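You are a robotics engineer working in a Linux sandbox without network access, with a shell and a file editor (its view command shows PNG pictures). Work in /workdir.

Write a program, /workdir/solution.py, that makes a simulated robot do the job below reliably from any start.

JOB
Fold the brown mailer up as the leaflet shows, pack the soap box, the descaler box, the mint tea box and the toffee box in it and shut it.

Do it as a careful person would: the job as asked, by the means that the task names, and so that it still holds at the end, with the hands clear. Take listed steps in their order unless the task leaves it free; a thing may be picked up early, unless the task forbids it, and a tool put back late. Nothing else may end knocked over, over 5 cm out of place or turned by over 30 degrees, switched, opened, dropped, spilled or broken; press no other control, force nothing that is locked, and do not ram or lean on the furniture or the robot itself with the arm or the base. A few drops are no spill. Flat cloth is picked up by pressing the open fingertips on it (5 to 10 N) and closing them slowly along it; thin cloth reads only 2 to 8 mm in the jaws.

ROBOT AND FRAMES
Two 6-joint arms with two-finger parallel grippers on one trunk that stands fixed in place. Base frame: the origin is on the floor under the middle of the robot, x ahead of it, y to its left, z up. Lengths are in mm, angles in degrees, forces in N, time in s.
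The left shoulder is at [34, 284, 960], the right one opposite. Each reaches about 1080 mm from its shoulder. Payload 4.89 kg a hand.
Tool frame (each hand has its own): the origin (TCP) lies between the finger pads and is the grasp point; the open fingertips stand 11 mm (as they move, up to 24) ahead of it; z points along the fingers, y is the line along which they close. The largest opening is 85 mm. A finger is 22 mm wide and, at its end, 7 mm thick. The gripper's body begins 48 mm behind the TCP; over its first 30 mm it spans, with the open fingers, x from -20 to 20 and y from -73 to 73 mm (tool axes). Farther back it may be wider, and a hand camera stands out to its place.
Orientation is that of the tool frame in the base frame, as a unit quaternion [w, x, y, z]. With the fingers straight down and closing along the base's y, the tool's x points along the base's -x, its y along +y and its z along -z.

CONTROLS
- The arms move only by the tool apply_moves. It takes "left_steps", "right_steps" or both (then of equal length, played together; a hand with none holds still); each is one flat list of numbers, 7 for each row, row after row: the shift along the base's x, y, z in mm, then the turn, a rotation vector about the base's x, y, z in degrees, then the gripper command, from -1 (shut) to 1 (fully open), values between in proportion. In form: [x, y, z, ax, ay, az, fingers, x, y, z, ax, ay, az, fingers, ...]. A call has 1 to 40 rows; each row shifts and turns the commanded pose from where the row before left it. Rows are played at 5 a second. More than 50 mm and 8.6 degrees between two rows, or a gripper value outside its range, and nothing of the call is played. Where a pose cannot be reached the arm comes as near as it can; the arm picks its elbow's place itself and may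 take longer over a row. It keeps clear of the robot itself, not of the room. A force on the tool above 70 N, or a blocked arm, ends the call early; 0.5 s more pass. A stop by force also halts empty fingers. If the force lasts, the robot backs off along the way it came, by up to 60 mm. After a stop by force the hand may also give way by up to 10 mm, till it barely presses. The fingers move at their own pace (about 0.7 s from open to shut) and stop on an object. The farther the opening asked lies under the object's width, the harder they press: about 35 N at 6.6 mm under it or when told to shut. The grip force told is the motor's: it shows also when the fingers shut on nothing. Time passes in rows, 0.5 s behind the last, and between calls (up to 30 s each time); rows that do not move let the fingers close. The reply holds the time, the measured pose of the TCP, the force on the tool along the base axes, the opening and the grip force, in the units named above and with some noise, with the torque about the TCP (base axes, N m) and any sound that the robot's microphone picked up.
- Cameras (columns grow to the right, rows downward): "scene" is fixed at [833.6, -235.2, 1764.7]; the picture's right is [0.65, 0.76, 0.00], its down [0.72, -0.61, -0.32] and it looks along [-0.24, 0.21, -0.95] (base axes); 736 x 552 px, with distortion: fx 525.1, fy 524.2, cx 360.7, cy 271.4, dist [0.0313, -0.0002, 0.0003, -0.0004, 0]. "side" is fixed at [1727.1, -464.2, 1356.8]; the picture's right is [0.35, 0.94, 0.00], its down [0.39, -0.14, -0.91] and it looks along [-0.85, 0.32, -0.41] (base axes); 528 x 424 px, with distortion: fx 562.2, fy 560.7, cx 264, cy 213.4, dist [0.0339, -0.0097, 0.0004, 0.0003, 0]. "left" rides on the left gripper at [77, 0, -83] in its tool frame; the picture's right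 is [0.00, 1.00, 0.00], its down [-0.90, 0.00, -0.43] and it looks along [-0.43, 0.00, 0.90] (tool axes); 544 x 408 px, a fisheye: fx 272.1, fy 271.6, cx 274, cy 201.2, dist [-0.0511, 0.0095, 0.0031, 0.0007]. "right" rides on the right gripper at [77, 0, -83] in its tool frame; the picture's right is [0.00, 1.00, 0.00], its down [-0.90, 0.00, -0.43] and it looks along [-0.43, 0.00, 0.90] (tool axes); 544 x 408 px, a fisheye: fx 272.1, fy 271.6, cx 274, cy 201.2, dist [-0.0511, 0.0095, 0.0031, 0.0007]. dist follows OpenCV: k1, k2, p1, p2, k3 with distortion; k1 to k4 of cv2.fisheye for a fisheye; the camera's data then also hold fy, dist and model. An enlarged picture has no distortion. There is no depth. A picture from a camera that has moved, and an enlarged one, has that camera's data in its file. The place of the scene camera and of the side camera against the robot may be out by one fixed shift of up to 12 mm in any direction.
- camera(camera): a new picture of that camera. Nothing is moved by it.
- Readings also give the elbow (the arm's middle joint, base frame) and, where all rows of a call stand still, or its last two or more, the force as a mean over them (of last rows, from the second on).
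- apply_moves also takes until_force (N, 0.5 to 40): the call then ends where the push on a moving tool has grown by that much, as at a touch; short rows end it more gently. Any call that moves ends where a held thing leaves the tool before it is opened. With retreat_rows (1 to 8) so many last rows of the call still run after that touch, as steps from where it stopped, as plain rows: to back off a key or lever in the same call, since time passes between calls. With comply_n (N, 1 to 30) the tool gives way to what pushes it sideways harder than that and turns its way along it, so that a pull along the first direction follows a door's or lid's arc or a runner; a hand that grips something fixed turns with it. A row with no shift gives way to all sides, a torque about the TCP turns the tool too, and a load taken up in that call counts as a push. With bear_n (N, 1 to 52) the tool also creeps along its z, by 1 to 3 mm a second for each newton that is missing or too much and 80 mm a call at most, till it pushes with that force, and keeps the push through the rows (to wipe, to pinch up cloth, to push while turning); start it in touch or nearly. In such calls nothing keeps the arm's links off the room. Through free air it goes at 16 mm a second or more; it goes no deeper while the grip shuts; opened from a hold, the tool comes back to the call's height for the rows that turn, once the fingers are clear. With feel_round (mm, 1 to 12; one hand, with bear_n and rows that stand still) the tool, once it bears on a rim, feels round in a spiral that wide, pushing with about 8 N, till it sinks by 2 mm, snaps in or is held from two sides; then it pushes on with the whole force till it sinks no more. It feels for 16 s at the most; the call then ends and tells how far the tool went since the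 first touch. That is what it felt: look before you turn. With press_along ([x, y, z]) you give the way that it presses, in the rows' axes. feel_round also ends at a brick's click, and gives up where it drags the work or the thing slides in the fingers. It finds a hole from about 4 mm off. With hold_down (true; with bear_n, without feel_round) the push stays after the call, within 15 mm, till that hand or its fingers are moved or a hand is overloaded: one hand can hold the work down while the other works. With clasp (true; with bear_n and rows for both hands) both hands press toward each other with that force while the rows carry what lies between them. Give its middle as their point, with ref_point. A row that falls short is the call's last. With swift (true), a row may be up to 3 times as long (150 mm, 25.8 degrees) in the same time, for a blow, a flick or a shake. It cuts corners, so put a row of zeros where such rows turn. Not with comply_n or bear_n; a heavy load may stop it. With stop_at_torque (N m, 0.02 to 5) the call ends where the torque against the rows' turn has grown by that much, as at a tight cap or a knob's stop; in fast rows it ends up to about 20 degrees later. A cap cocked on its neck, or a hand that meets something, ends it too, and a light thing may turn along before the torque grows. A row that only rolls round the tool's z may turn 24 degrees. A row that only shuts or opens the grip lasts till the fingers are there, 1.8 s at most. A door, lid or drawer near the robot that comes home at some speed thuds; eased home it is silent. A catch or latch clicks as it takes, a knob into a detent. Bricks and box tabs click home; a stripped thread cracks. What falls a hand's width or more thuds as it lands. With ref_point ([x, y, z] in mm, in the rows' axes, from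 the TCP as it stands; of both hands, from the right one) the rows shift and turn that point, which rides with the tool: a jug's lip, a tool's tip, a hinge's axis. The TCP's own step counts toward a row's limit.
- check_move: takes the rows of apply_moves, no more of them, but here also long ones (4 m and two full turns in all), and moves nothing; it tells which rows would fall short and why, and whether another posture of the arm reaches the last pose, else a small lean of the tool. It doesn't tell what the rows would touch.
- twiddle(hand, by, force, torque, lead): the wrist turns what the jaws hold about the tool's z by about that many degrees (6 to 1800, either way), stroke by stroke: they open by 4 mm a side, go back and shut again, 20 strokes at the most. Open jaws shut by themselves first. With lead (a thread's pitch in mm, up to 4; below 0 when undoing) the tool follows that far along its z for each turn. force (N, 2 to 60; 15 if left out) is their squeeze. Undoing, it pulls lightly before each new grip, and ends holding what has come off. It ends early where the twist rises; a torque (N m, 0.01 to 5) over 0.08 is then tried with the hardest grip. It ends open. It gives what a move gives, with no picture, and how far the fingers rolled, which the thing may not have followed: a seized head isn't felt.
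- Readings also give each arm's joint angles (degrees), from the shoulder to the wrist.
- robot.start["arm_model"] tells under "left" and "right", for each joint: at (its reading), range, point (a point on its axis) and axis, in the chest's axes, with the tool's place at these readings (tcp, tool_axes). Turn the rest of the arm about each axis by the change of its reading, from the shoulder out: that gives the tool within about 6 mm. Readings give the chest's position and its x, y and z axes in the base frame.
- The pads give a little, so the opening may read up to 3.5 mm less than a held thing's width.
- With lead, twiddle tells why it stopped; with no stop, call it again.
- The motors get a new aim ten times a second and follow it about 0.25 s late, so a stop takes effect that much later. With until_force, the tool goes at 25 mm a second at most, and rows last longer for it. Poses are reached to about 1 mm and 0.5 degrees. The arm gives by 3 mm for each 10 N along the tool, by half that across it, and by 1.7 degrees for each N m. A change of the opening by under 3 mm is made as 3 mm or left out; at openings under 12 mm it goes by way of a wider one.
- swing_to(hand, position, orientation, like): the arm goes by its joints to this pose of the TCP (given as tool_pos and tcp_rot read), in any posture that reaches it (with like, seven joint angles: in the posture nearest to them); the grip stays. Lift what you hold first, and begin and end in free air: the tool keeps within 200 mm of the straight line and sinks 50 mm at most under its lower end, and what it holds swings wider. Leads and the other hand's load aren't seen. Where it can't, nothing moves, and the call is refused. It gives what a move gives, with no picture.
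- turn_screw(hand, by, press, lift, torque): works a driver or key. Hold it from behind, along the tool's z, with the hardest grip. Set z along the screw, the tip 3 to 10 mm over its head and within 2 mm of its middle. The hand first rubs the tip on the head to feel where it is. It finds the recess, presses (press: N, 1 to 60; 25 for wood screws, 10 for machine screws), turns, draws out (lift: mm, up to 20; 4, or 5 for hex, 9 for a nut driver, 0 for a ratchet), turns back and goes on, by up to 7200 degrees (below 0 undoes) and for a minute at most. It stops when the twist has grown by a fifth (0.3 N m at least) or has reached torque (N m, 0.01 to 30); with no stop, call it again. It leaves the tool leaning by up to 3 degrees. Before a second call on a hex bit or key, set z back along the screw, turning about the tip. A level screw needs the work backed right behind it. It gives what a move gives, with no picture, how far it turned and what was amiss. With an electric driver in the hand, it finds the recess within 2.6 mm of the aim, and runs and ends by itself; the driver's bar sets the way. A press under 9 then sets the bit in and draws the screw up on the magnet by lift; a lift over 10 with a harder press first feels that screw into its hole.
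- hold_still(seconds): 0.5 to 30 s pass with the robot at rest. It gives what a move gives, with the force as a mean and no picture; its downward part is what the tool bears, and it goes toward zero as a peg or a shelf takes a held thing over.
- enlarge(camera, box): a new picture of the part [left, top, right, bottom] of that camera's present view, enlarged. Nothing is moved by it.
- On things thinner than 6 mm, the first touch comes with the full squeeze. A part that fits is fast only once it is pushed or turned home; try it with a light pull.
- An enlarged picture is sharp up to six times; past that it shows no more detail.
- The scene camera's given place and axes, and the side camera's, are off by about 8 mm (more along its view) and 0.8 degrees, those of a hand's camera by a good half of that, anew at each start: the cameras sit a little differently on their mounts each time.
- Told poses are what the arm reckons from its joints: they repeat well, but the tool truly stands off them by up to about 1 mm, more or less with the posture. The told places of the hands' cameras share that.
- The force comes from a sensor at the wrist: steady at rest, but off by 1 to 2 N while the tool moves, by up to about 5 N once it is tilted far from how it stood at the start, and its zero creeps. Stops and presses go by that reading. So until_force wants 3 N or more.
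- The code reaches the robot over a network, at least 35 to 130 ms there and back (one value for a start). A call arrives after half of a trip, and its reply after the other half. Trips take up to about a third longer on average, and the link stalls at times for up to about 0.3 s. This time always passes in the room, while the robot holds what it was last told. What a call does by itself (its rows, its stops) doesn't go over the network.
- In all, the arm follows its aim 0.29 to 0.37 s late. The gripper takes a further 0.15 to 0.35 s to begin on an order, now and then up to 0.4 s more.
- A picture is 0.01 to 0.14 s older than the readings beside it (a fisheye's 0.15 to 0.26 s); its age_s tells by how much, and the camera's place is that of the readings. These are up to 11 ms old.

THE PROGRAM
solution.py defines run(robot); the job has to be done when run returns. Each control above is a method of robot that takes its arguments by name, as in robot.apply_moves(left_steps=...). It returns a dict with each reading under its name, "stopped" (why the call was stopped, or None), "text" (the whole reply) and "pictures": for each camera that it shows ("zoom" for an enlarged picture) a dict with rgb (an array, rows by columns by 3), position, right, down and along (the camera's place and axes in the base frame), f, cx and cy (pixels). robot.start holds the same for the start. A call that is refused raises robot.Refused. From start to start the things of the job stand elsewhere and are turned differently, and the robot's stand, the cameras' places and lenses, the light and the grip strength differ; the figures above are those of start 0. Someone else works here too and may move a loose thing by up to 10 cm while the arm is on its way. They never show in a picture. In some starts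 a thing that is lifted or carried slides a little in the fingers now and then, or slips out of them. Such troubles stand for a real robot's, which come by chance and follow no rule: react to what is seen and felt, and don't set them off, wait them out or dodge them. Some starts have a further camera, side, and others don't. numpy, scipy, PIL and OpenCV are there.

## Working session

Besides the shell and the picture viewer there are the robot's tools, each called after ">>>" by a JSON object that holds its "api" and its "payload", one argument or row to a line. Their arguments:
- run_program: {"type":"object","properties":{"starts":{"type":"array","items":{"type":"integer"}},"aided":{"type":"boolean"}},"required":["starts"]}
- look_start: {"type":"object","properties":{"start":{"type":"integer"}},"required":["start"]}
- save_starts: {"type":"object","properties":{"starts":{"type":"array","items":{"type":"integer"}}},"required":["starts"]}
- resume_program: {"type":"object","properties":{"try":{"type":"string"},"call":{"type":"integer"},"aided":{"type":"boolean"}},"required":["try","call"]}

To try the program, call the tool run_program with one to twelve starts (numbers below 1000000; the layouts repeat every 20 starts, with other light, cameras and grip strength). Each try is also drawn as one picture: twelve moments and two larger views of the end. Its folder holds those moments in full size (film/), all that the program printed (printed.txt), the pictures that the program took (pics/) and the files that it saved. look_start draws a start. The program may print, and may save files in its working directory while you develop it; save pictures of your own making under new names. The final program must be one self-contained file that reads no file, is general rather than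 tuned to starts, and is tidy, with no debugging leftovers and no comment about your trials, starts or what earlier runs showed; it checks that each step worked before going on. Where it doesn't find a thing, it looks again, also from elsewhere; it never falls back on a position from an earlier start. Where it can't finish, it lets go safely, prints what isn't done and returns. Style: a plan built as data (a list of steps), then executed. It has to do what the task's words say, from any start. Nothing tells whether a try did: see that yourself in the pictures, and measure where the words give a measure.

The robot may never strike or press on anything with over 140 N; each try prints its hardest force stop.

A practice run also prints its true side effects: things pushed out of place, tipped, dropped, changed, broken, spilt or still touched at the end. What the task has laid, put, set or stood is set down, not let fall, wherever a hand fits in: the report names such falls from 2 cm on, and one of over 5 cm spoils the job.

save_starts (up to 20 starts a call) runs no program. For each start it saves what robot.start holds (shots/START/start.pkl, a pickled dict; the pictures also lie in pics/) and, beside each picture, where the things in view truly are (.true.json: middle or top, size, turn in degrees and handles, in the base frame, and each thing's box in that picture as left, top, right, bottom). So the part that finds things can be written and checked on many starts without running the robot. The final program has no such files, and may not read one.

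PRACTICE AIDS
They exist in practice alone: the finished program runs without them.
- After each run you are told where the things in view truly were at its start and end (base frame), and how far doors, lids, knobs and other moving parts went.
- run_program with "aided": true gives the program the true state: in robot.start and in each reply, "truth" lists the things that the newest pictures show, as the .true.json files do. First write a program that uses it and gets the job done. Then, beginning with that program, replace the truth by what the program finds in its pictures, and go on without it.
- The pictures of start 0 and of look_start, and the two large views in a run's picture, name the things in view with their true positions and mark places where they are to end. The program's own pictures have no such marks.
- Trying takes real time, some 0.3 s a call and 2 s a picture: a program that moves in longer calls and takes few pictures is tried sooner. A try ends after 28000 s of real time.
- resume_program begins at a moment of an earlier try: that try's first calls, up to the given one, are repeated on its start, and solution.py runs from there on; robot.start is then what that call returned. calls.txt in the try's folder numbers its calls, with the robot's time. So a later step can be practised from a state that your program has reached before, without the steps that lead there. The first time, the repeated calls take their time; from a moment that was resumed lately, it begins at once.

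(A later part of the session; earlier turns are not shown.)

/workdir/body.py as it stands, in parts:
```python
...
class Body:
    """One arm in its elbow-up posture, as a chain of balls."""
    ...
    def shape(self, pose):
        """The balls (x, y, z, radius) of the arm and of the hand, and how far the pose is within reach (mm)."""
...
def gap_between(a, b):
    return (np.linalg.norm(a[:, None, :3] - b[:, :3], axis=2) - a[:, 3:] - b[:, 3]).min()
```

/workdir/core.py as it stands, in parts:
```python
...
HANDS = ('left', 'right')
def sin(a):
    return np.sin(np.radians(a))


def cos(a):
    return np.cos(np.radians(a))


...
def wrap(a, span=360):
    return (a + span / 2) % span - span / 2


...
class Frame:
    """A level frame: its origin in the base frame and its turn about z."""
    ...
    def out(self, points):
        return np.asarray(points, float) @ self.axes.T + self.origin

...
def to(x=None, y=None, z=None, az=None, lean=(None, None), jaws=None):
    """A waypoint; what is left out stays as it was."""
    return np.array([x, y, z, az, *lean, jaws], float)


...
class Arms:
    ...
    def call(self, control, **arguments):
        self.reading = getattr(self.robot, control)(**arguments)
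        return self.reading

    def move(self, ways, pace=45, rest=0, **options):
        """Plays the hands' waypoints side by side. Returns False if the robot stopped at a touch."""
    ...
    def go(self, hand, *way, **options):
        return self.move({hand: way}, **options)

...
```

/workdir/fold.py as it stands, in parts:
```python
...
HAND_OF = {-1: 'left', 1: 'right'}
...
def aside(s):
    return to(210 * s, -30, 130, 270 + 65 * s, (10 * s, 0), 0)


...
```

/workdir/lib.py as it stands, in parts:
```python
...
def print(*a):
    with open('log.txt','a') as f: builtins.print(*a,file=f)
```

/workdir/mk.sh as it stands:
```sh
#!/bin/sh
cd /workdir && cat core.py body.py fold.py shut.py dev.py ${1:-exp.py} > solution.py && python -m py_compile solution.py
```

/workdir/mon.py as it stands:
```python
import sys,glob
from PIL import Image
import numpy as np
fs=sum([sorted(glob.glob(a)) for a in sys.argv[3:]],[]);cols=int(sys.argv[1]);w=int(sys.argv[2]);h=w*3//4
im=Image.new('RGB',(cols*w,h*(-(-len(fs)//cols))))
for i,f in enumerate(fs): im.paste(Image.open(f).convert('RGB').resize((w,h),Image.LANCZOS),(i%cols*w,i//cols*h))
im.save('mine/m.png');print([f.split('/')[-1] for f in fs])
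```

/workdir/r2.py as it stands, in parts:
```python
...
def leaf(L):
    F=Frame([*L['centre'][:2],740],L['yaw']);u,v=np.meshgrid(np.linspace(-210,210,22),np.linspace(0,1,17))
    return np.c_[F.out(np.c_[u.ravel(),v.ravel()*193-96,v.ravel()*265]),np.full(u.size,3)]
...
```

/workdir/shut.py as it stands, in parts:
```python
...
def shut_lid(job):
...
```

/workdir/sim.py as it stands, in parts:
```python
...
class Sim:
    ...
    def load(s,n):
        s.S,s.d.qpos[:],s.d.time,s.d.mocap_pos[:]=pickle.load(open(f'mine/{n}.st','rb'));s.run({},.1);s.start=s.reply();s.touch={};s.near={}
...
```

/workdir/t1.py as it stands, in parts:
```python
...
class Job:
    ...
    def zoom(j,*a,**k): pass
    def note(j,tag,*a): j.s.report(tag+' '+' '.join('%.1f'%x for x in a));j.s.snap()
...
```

>>> {"api": "resume_program", "payload": {
  "try": "026_start0",
  "call": 150,
  "aided": true
}}

```text
start 0: the program ran to its end; ended at 435 s after 25 calls; force stops 0; side effects: welcome front is still touched; picture: runs/027_start0/film.png
truly, at the start (base frame, mm): brown mailer middle [632.0, -95.0, 741.0], turned -5.0 degrees; soap box middle [433.0, 116.0, 749.0], turned 87.0 degrees; brown mailer inside top [632.0, -91.0, 743.0], turned -5.0 degrees; descaler box middle [303.0, 104.0, 748.0], turned 34.0 degrees; mint tea box middle [987.0, -96.0, 749.0], turned 14.0 degrees; toffee box middle [829.0, 18.0, 748.0], turned -130.0 degrees; leaflet middle [562.0, 314.0, 873.0], turned 5.0 degrees; brown mailer tuck flap middle [657.0, 166.0, 741.0], turned to -0.0 degrees (shut 90.0, open 0.0); brown mailer left lid wing middle [540.0, 93.0, 741.0], turned to 0.0 degrees (shut 90.0, open 0.0); brown mailer front wall middle [623.0, -184.0, 741.0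], turned to 0.0 degrees (shut 90.0, open 0.0); brown mailer right front ear middle [744.0, -194.0, 741.0], turned to -0.0 degrees (shut 90.0, open 0.0); brown mailer lid middle [649.0, 82.0, 741.0], turned to -0.0 degrees (shut 90.0, open 0.0); brown mailer left front ear middle [503.0, -171.0, 741.0], turned to -0.0 degrees (shut 90.0, open 0.0); brown mailer left back ear middle [519.0, 4.0, 741.0], turned to 0.0 degrees (shut 90.0, open 0.0); brown mailer back wall middle [640.0, -6.0, 741.0], turned to -0.0 degrees (shut 90.0, open 0.0); brown mailer right outer wall middle [760.0, -107.0, 741.0], turned to -0.0 degrees (shut 90.0, open 0.0)
truly, at the end (base frame, mm): brown mailer middle [580.0, -120.0, 742.0], turned -90.0 degrees; soap box middle [433.0, 116.0, 749.0], turned 87.0 degrees; brown mailer inside top [584.0, -120.0, 743.0], turned -90.0 degrees; descaler box middle [303.0, 104.0, 748.0], turned 34.0 degrees; mint tea box middle [987.0, -96.0, 749.0], turned 14.0 degrees; toffee box middle [836.0, 16.0, 748.0], turned -121.0 degrees; brown mailer left front ear middle [547.0, -24.0, 771.0], turned to 89.5 degrees (shut 90.0, open 0.0); brown mailer left wall top middle [580.0, -24.0, 803.0], turned to 90.2 degrees (shut 90.0, open 0.0); brown mailer left inner wall middle [580.0, -28.0, 773.0], turned to 89.1 degrees (shut 90.0, open 0.0); brown mailer left outer wall middle [580.0, -21.0, 772.0], turned to 89.5 degrees (shut 90.0, open 0.0); brown mailer front wall middle [521.0, -120.0, 772.0], turned to 89.7 degrees (shut 90.0, open 0.0); brown mailer left back ear middle [613.0, -24.0, 771.0], turned to 89.5 degrees (shut 90.0, open 0.0); brown mailer tuck flap middle [647.0, -120.0, 931.0], turned to 65.1 degrees (shut 90.0, open 0.0); brown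 mailer left lid wing middle [632.0, -34.0, 865.0], turned to 94.0 degrees (shut 90.0, open 0.0); brown mailer back wall middle [639.0, -120.0, 772.0], turned to 90.0 degrees (shut 90.0, open 0.0); brown mailer lid middle [654.0, -120.0, 858.0], turned to -14.7 degrees (shut 90.0, open 0.0)
truly, parts that move: brown mailer tuck flap turns from 90 (shut) to 0 (open) degrees: -0 at the start, -0.1 to 115.6 on the way, 65.1 at the end; brown mailer left lid wing turns from 90 (shut) to 0 (open) degrees: 0 at the start, 0 to 158.6 on the way, 94 at the end; brown mailer front wall turns from 90 (shut) to 0 (open) degrees: 0 at the start, 0 to 90.2 on the way, 89.7 at the end; brown mailer right front ear turns from 90 (shut) to 0 (open) degrees: -0 at the start, -0 to 90 on the way, 89.5 at the end; brown mailer lid turns from 90 (shut) to 0 (open) degrees: -0 at the start, -34.1 to 1.4 on the way, -14.7 at the end; brown mailer left front ear turns from 90 (shut) to 0 (open) degrees: -0 at the start, -0 to 90 on the way, 89.5 at the end; brown mailer left back ear turns from 90 (shut) to 0 (open) degrees: 0 at the start, 0 to 89.5 on the way, 89.5 at the end; brown mailer back wall turns from 90 (shut) to 0 (open) degrees: -0 at the start, -0 to 90 on the way, 90 at the end
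```

```bash
cd /workdir && cat runs/027*/log.txt; tail -3 runs/027*/calls.txt; python mon.py 2 500 'runs/027*/pics/*m.png'
```

```text
#3 t369 over (581 -118 742 -90 0) L(-1 1 -1) R(-0 -2 -1) lfe=89 lwt=90 liw=89 low=89 fw=89 bw=89 llw=1 rlw=159 lid=-2 rwt=90 rbe=89 row=89 riw=88
#5 t374 rest (580 -119 742 -90 0) L(-0 -0 -1) R(-0 -0 -0) rlw=94
#9 t385 held (580 -119 742 -90 0) L(-0 -1 -1) R(0 -0 -1) lid=-1 rfe=89
#12 t402 over (581 -120 742 -91 0) L(-0 -2 -1) R(1 1 0) llw=158 lid=-2
#14 t406 rest (580 -119 742 -90 0) L(-1 -1 -0) R(-0 -0 -1) llw=94
#19 t416 held (580 -119 742 -90 0) L(-0 -0 -1) R(-1 -1 -1) lid=-1 lbe=89
#20 t420 pinch 2.8 (580 -120 742 -90 0) L(-1 -1 -1) R(-0 -0 -1) lid=0
#21 t428 over (580 -120 742 -90 0) L(-1 1 1) R(-2 -2 4) lid=-34 tf=115
#23 t435 rest (580 -120 742 -90 0) L(-0 -0 -1) R(0 1 -0) lid=-14 tf=65
173 434.8 s apply_moves
174 434.9 s camera
175 435.0 s enlarge
['211_zoom.png', '222_zoom.png']
```

```bash
cd /workdir && cat > exp.py <<'E'
def exp(j):
    shut_lid(j);j.arms.move({HAND_OF[s]:[aside(s)] for s in(-1,1)})
    for i in range(2): j.arms.call('hold_still',seconds=15);j.note('wait')
    j.zoom(half=130);j.zoom('side',(0,0,50),130)
E
./mk.sh
```

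```text
(no output)
```

>>> {"api": "resume_program", "payload": {
  "try": "027_start0",
  "call": 173,
  "aided": true
}}

```text
start 0: the program ran to its end; ended at 513 s after 27 calls; force stops 0; side effects: none; picture: runs/028_start0/film.png
truly, at the start (base frame, mm): brown mailer middle [632.0, -95.0, 741.0], turned -5.0 degrees; soap box middle [433.0, 116.0, 749.0], turned 87.0 degrees; brown mailer inside top [632.0, -91.0, 743.0], turned -5.0 degrees; descaler box middle [303.0, 104.0, 748.0], turned 34.0 degrees; mint tea box middle [987.0, -96.0, 749.0], turned 14.0 degrees; toffee box middle [829.0, 18.0, 748.0], turned -130.0 degrees; leaflet middle [562.0, 314.0, 873.0], turned 5.0 degrees; brown mailer tuck flap middle [657.0, 166.0, 741.0], turned to -0.0 degrees (shut 90.0, open 0.0); brown mailer left lid wing middle [540.0, 93.0, 741.0], turned to 0.0 degrees (shut 90.0, open 0.0); brown mailer front wall middle [623.0, -184.0, 741.0], turned to 0.0 degrees (shut 90.0, open 0.0); brown mailer right front ear middle [744.0, -194.0, 741.0], turned to -0.0 degrees (shut 90.0, open 0.0); brown mailer lid middle [649.0, 82.0, 741.0], turned to -0.0 degrees (shut 90.0, open 0.0); brown mailer left front ear middle [503.0, -171.0, 741.0], turned to -0.0 degrees (shut 90.0, open 0.0); brown mailer left back ear middle [519.0, 4.0, 741.0], turned to 0.0 degrees (shut 90.0, open 0.0); brown mailer back wall middle [640.0, -6.0, 741.0], turned to -0.0 degrees (shut 90.0, open 0.0); brown mailer right outer wall middle [760.0, -107.0, 741.0], turned to -0.0 degrees (shut 90.0, open 0.0)
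truly, at the end (base frame, mm): brown mailer middle [578.0, -121.0, 741.0], turned -92.0 degrees; soap box middle [433.0, 116.0, 749.0], turned 87.0 degrees; brown mailer inside top [582.0, -121.0, 743.0], turned -92.0 degrees; descaler box middle [303.0, 104.0, 748.0], turned 34.0 degrees; mint tea box middle [987.0, -96.0, 749.0], turned 14.0 degrees; toffee box middle [836.0, 16.0, 748.0], turned -121.0 degrees; brown mailer right wall top middle [575.0, -216.0, 803.0], turned to 90.2 degrees (shut 90.0, open 0.0); brown mailer left wall top middle [581.0, -26.0, 803.0], turned to 90.3 degrees (shut 90.0, open 0.0); brown mailer right outer wall middle [575.0, -219.0, 772.0], turned to 89.5 degrees (shut 90.0, open 0.0); brown mailer left outer wall middle [581.0, -22.0, 772.0], turned to 89.5 degrees (shut 90.0, open 0.0); brown mailer right front ear middle [542.0, -215.0, 771.0], turned to 89.5 degrees (shut 90.0, open 0.0); brown mailer right inner wall middle [575.0, -212.0, 772.0], turned to 89.1 degrees (shut 90.0, open 0.0); brown mailer right lid wing middle [576.0, -206.0, 778.0], turned to 94.3 degrees (shut 90.0, open 0.0); brown mailer left inner wall middle [580.0, -30.0, 772.0], turned to 89.1 degrees (shut 90.0, open 0.0); brown mailer left lid wing middle [581.0, -35.0, 778.0], turned to 94.0 degrees (shut 90.0, open 0.0); brown mailer right back ear middle [607.0, -217.0, 770.0], turned to 89.5 degrees (shut 90.0, open 0.0)
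truly, parts that move: brown mailer tuck flap turns from 90 (shut) to 0 (open) degrees: -0 at the start, -0.1 to 115.6 on the way, 88.5 at the end; brown mailer left lid wing turns from 90 (shut) to 0 (open) degrees: 0 at the start, 0 to 158.6 on the way, 94 at the end; brown mailer front wall turns from 90 (shut) to 0 (open) degrees: 0 at the start, 0 to 90 on the way, 89.2 at the end; brown mailer right front ear turns from 90 (shut) to 0 (open) degrees: -0 at the start, -0 to 89.5 on the way, 89.5 at the end; brown mailer lid turns from 90 (shut) to 0 (open) degrees: -0 at the start, -34.1 to 91.1 on the way, 91.1 at the end; brown mailer left front ear turns from 90 (shut) to 0 (open) degrees: -0 at the start, -0 to -0 on the way, -0 at the end; brown mailer left back ear turns from 90 (shut) to 0 (open) degrees: 0 at the start, 0 to 0 on the way, 0 at the end; brown mailer back wall turns from 90 (shut) to 0 (open) degrees: -0 at the start, -0 to 90 on the way, 89.7 at the end
```

```bash
cd /workdir && cat runs/028*/log.txt; python mon.py 2 600 'runs/028*/pics/*m.png'
```

```text
#5 t443 held -101.1 -30.2 62.5 (580 -120 741 -90 0) L(-1 -4 15) R(-1 -0 -1) lwt=90 liw=89 low=90 fw=89 tf=65 llw=94 bw=90 lid=-14 rfe=89 rlw=94 rwt=90
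#7 t448 tipped (580 -120 741 -90 0) L(-1 -4 15) R(-1 0 2) lid=53
#8 t450 astride (580 -120 741 -90 0) L(-1 -4 14) R(-1 0 1)
#9 t452 half (580 -120 741 -90 0) L(-1 -3 15) R(-1 -2 2) tf=79
#10 t454 bent (580 -120 741 -90 0) L(-0 -2 14) R(-1 -4 4) tf=104 lid=54
#11 t457 in (581 -120 741 -90 0) L(-1 -2 14) R(0 0 6) tf=103 lid=67 riw=89
#14 t461 down (581 -120 741 -90 0) L(-1 -2 14) R(-2 1 3) tf=95 lid=83
#18 t475 pressed 15.0 -64.6 59.1 (578 -121 741 -92 0) L(-1 -2 14) R(0 2 10) tf=88 lid=91
#20 t479 free (578 -121 741 -92 0) L(-0 -0 -2) R(-0 -0 0)
#22 t497 wait (578 -121 741 -92 0) L(-0 -0 -0) R(-1 0 -1) row=89
#23 t512 wait (578 -121 741 -92 0) L(-0 -0 -0) R(-1 -0 -1)
['250_zoom.png', '252_zoom.png']
```

View /workdir/mine/m.png

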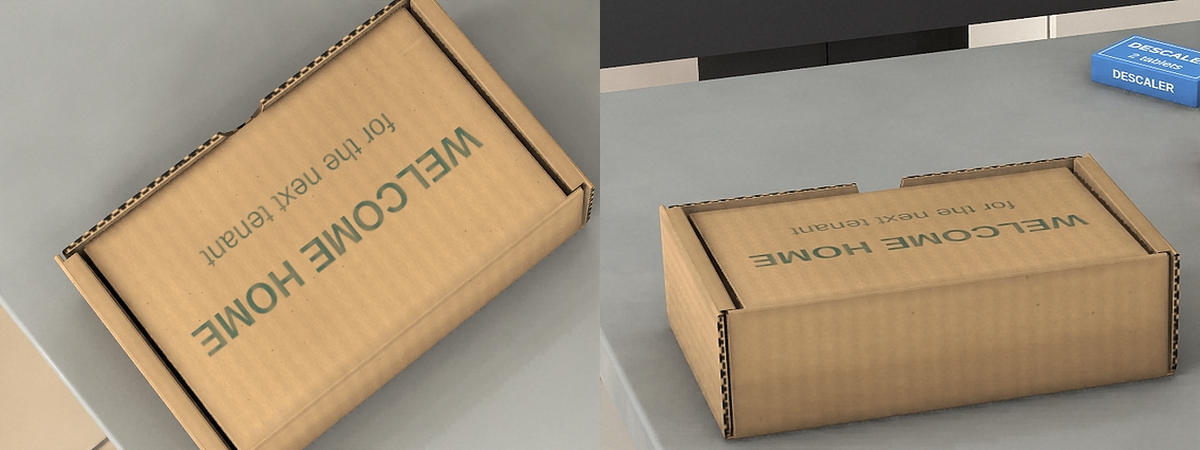

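```bash
cd /workdir
python mon.py 5 300 'shots/?/pics/*scene.png' 'shots/1?/pics/*scene.png' >/dev/null; python - <<'E'
import pickle,numpy as np
P=[]
for n in range(20):
    st=pickle.load(open(f'/workdir/shots/{n}/start.pkl','rb'));c=st['pictures']['scene'];P.append([*c['position'],c['f'],*st['left_tool_pos'],*st['right_tool_pos']])
print(np.min(P,0).round(),np.max(P,0).round());print({k:(v if k!='rgb' else v.shape) for k,v in st['pictures']['left'].items()})
E
cat runs/028*/pics/250_zoom.json; cat shots/0/pics/*scene*.true.json | head -c 900
```

```text
[ 442. -373. 1679.  368.  518.  100.  984.  511. -395.  974.] [ 918.   -5. 2083.  743.  706.  391. 1079.  682. -170. 1080.]
{'position': array([ 593.7,  261.5, 1161.7]), 'right': array([-8.e-04,  1.e+00, -4.e-04]), 'down': array([9.025e-01, 9.000e-04, 4.307e-01]), 'along': array([ 0.4307,  0.    , -0.9025]), 'f': 272.1, 'cx': 274.0, 'cy': 201.2, 'fy': 271.6, 'dist': array([-0.0511,  0.0095,  0.0031,  0.0007]), 'model': 'fisheye', 'age_s': 0.216, 'rgb': (408, 544, 3)}
{"position": [833.6, -235.2, 1764.7], "right": [0.6487, 0.761, 0.0], "down": [0.7215, -0.615, -0.3181], "along": [-0.2421, 0.2063, -0.9481], "f": 2831.0, "cx": 584.1, "cy": 120.6, "age_s": 0.065}{"time_s": 0.0, "things": [{"name": "brown mailer", "centre": [632.0, -95.0, 741.0], "size": [196.0, 118.0, 3.0], "yaw": -5.0, "tilt": 0, "foot_top_z": [740.0, 743.0], "box": [303, 264, 410, 378]}, {"name": "soap box", "centre": [433.0, 116.0, 749.0], "size": [68.0, 42.0, 18.0], "yaw": 87.0, "tilt": 0, "foot_top_z": [740.0, 758.0], "box": [353, 169, 389, 204]}, {"name": "brown mailer inside", "top": [632.0, -91.0, 743.0], "size": [152.0, 91.0], "yaw": -5.0}, {"name": "descaler box", "centre": [303.0, 104.0, 748.0], "size": [70.0, 40.0, 17.0], "yaw": 34.0, "tilt":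 0, "foot_top_z": [740.0, 757.0], "box": [310, 136, 346, 163]}, {"name": "mint tea box", "centre": [987.0, -96.0, 749.0], "size": [70.0, 44.0, 18.0], "yaw": 14.0, "tilt": 0, "foot_top_z": [740.0, 758.0], "box": [459, 444, 508, 489]}, {"name": "toffee box", "centre": [829.0, 18.0, 748.0], "size": [66.0, 40.0, 17.0], "yaw": -130.0,
```

View /workdir/mine/m.png

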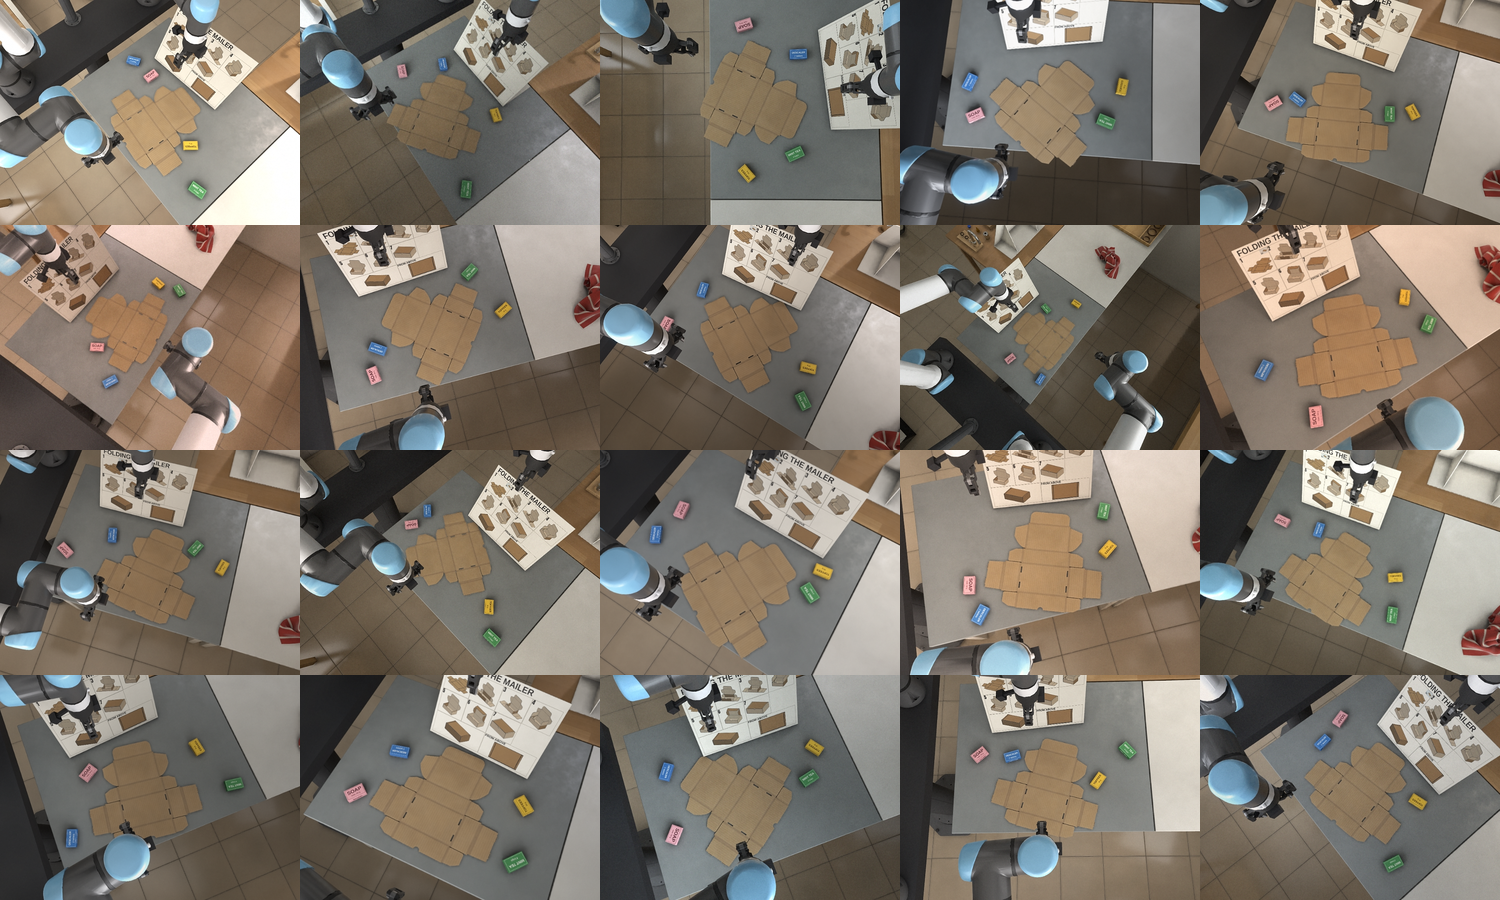

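```bash
cd /workdir && cat > exp.py <<'E'
def exp(j):
    a=j.arms;M=a.frame;a.frame=Frame([0,0,740]);r=j.r
    home={h:to(350,-520*s,330,180,(0,0),85) for s,h in HAND_OF.items()}
    a.move({h:[to(z=340),home[h]] for h in HANDS});j.note('home');r.camera(camera='scene')
    c=M.out([0,50,0]);a.frame=M;j.zoom('scene',(0,60,0),350);a.frame=Frame([0,0,740])
    for dx,dy,z,az in((30,-40,230,180),(0,0,200,265),(-110,-30,170,335)):
        a.go('right',to(c[0]+dx,c[1]+dy,z,az),rest=2);r.camera(camera='right')
    for n in('soap box','descaler box'):
        t=r.T[n];a.go('right',to(z=300),to(*t['centre'][:2],300,225+wrap(t['yaw']-225,180)),to(z=200),rest=2);r.camera(camera='right')
    a.go('right',to(z=330),home['right'])
    a.go('left',to(c[0]-60,c[1],330),to(z=250),rest=2);r.camera(camera='left');j.note('left')
E
./mk.sh
cat > r3.py <<'E'
import json,pickle,glob
from r2 import *
def truth(n):
    T={}
    for f in glob.glob(f'shots/{n}/pics/*.true.json'): T.update({t['name']:t for t in json.load(open(f))['things']})
    return T
if __name__=='__main__':
  for n in range(20):
    st=pickle.load(open(f'shots/{n}/start.pkl','rb'));T=truth(n);B={h:Body(st,h) for h in HANDS};L=leaf(T['leaflet']);o='%2d'%n
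    for k in('soap box','descaler box','mint tea box','toffee box'):
        t=T[k];c=np.array(t['centre']);o+=' |%d %d'%tuple(c[:2])
        for h in HANDS[::-1]:
            best=None;top=-99
            for lean in range(0,61,5):
                for q,skew in sorted([(q,s) for q in range(4) for s in((0,-12,12,-25,25) if q%2==0 else(0,))],key=lambda v:abs(v[1])):
                    a=t['yaw']+90*q+skew;p=np.array([*c[:2],744+11*sin(lean),a+180*(lean>35),lean*cos(a),lean*sin(a),60.]);p[:2]+=(15 if q%2==0 else 0)*np.array([cos(a-skew),sin(a-skew)])
                    arm,hand,mg=B[h].shape(p)
                    if mg>6:
                        g=gap_between(np.vstack([arm,hand]),L);top=max(top,g)
                        if g>15: best=best or (lean,'wl'[q%2],skew,g)
                if best: break
            o+=' %s:%s'%(h[0].upper(),'%d%s%+d g%d'%best if best else '-(%d)'%top)
            if best: break
    print(o)
E
python r3.py
```

```text
 0 |433 116 R:0w+0 g42 |303 104 R:0w+0 g73 |987 -96 R:15w+0 g317 |829 18 R:0w+0 g189
 1 |330 -59 R:0w+0 g251 |420 142 R:0w+0 g67 |997 -136 R:15w+25 g345 |809 192 R:15l+0 g38
 2 |389 -51 R:0w+0 g289 |517 174 R:0w+0 g46 |931 152 R:35l+0 g123 |1010 -46 R:25w+0 g342
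 3 |335 -166 R:0l+0 g270 |294 -24 R:0w+0 g139 |878 -154 R:0w+0 g287 |941 -1 R:15w-25 g192
 4 |371 -41 R:0w+0 g328 |467 12 R:0w+0 g235 |889 86 R:15l+0 g157 |986 129 R:55l+0 g162
 5 |470 40 R:0w+0 g184 |369 -123 R:0w+0 g322 |992 -144 R:15w+0 g355 |963 -20 R:20l+0 g183
 6 |382 -87 R:0w+0 g261 |421 19 R:0w+0 g193 |898 255 R:40w+12 g49 |996 48 R:30w+0 g249
 7 |304 -139 R:0w+0 g334 |352 91 R:0w+0 g81 |994 -120 R:15w+25 g327 |951 16 R:15w+0 g202
 8 |348 99 R:0w+0 g156 |375 -150 R:0w+0 g379 |787 141 R:0l+0 g75 |959 -9 R:20l+0 g222
 9 |447 -163 R:0w+0 g323 |363 83 R:0w+0 g194 |1002 -89 R:15w-12 g299 |996 62 R:35w+0 g178
10 |282 -30 R:0w+0 g211 |472 104 R:0w+0 g122 |867 147 R:15w+0 g90 |1005 90 R:50w-25 g210
11 |381 -16 R:0w+0 g288 |379 102 R:0w+0 g172 |1063 -136 R:30w+0 g292 |965 -43 R:15l+0 g225
12 |313 8 R:0w+0 g177 |293 -137 R:0w+0 g274 |929 -19 R:10w+12 g96 |933 82 R:20w+25 g17
13 |392 -59 R:0w+0 g317 |414 -180 R:0w+0 g418 |989 121 R:45w-12 g61 |956 -44 R:10w+0 g211
14 |326 112 R:0w+0 g97 |515 133 R:0w+0 g59 |979 -124 R:15l+0 g342 |940 43 R:15w+0 g186
15 |427 129 R:0w+0 g47 |278 -99 R:0w+0 g244 |969 -142 R:5w+0 g361 |893 63 R:15l+0 g155
16 |338 -109 R:0w+0 g283 |402 107 R:0w+0 g120 |937 -102 R:5w+0 g272 |902 95 R:20l+0 g71
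17 |298 27 R:0w+0 g307 |339 278 R:0w+0 g133 |868 54 R:5w+0 g184 |941 167 R:-(-99) L:0w+0 g74
18 |369 144 R:0w+0 g76 |514 136 R:0w+0 g71 |1025 155 R:-(-99) L:20w+12 g29 |890 20 R:5w+0 g245
19 |316 80 R:0w+0 g136 |357 -54 R:0w+0 g198 |950 -151 R:5w+0 g338 |827 97 R:0w+0 g53
```

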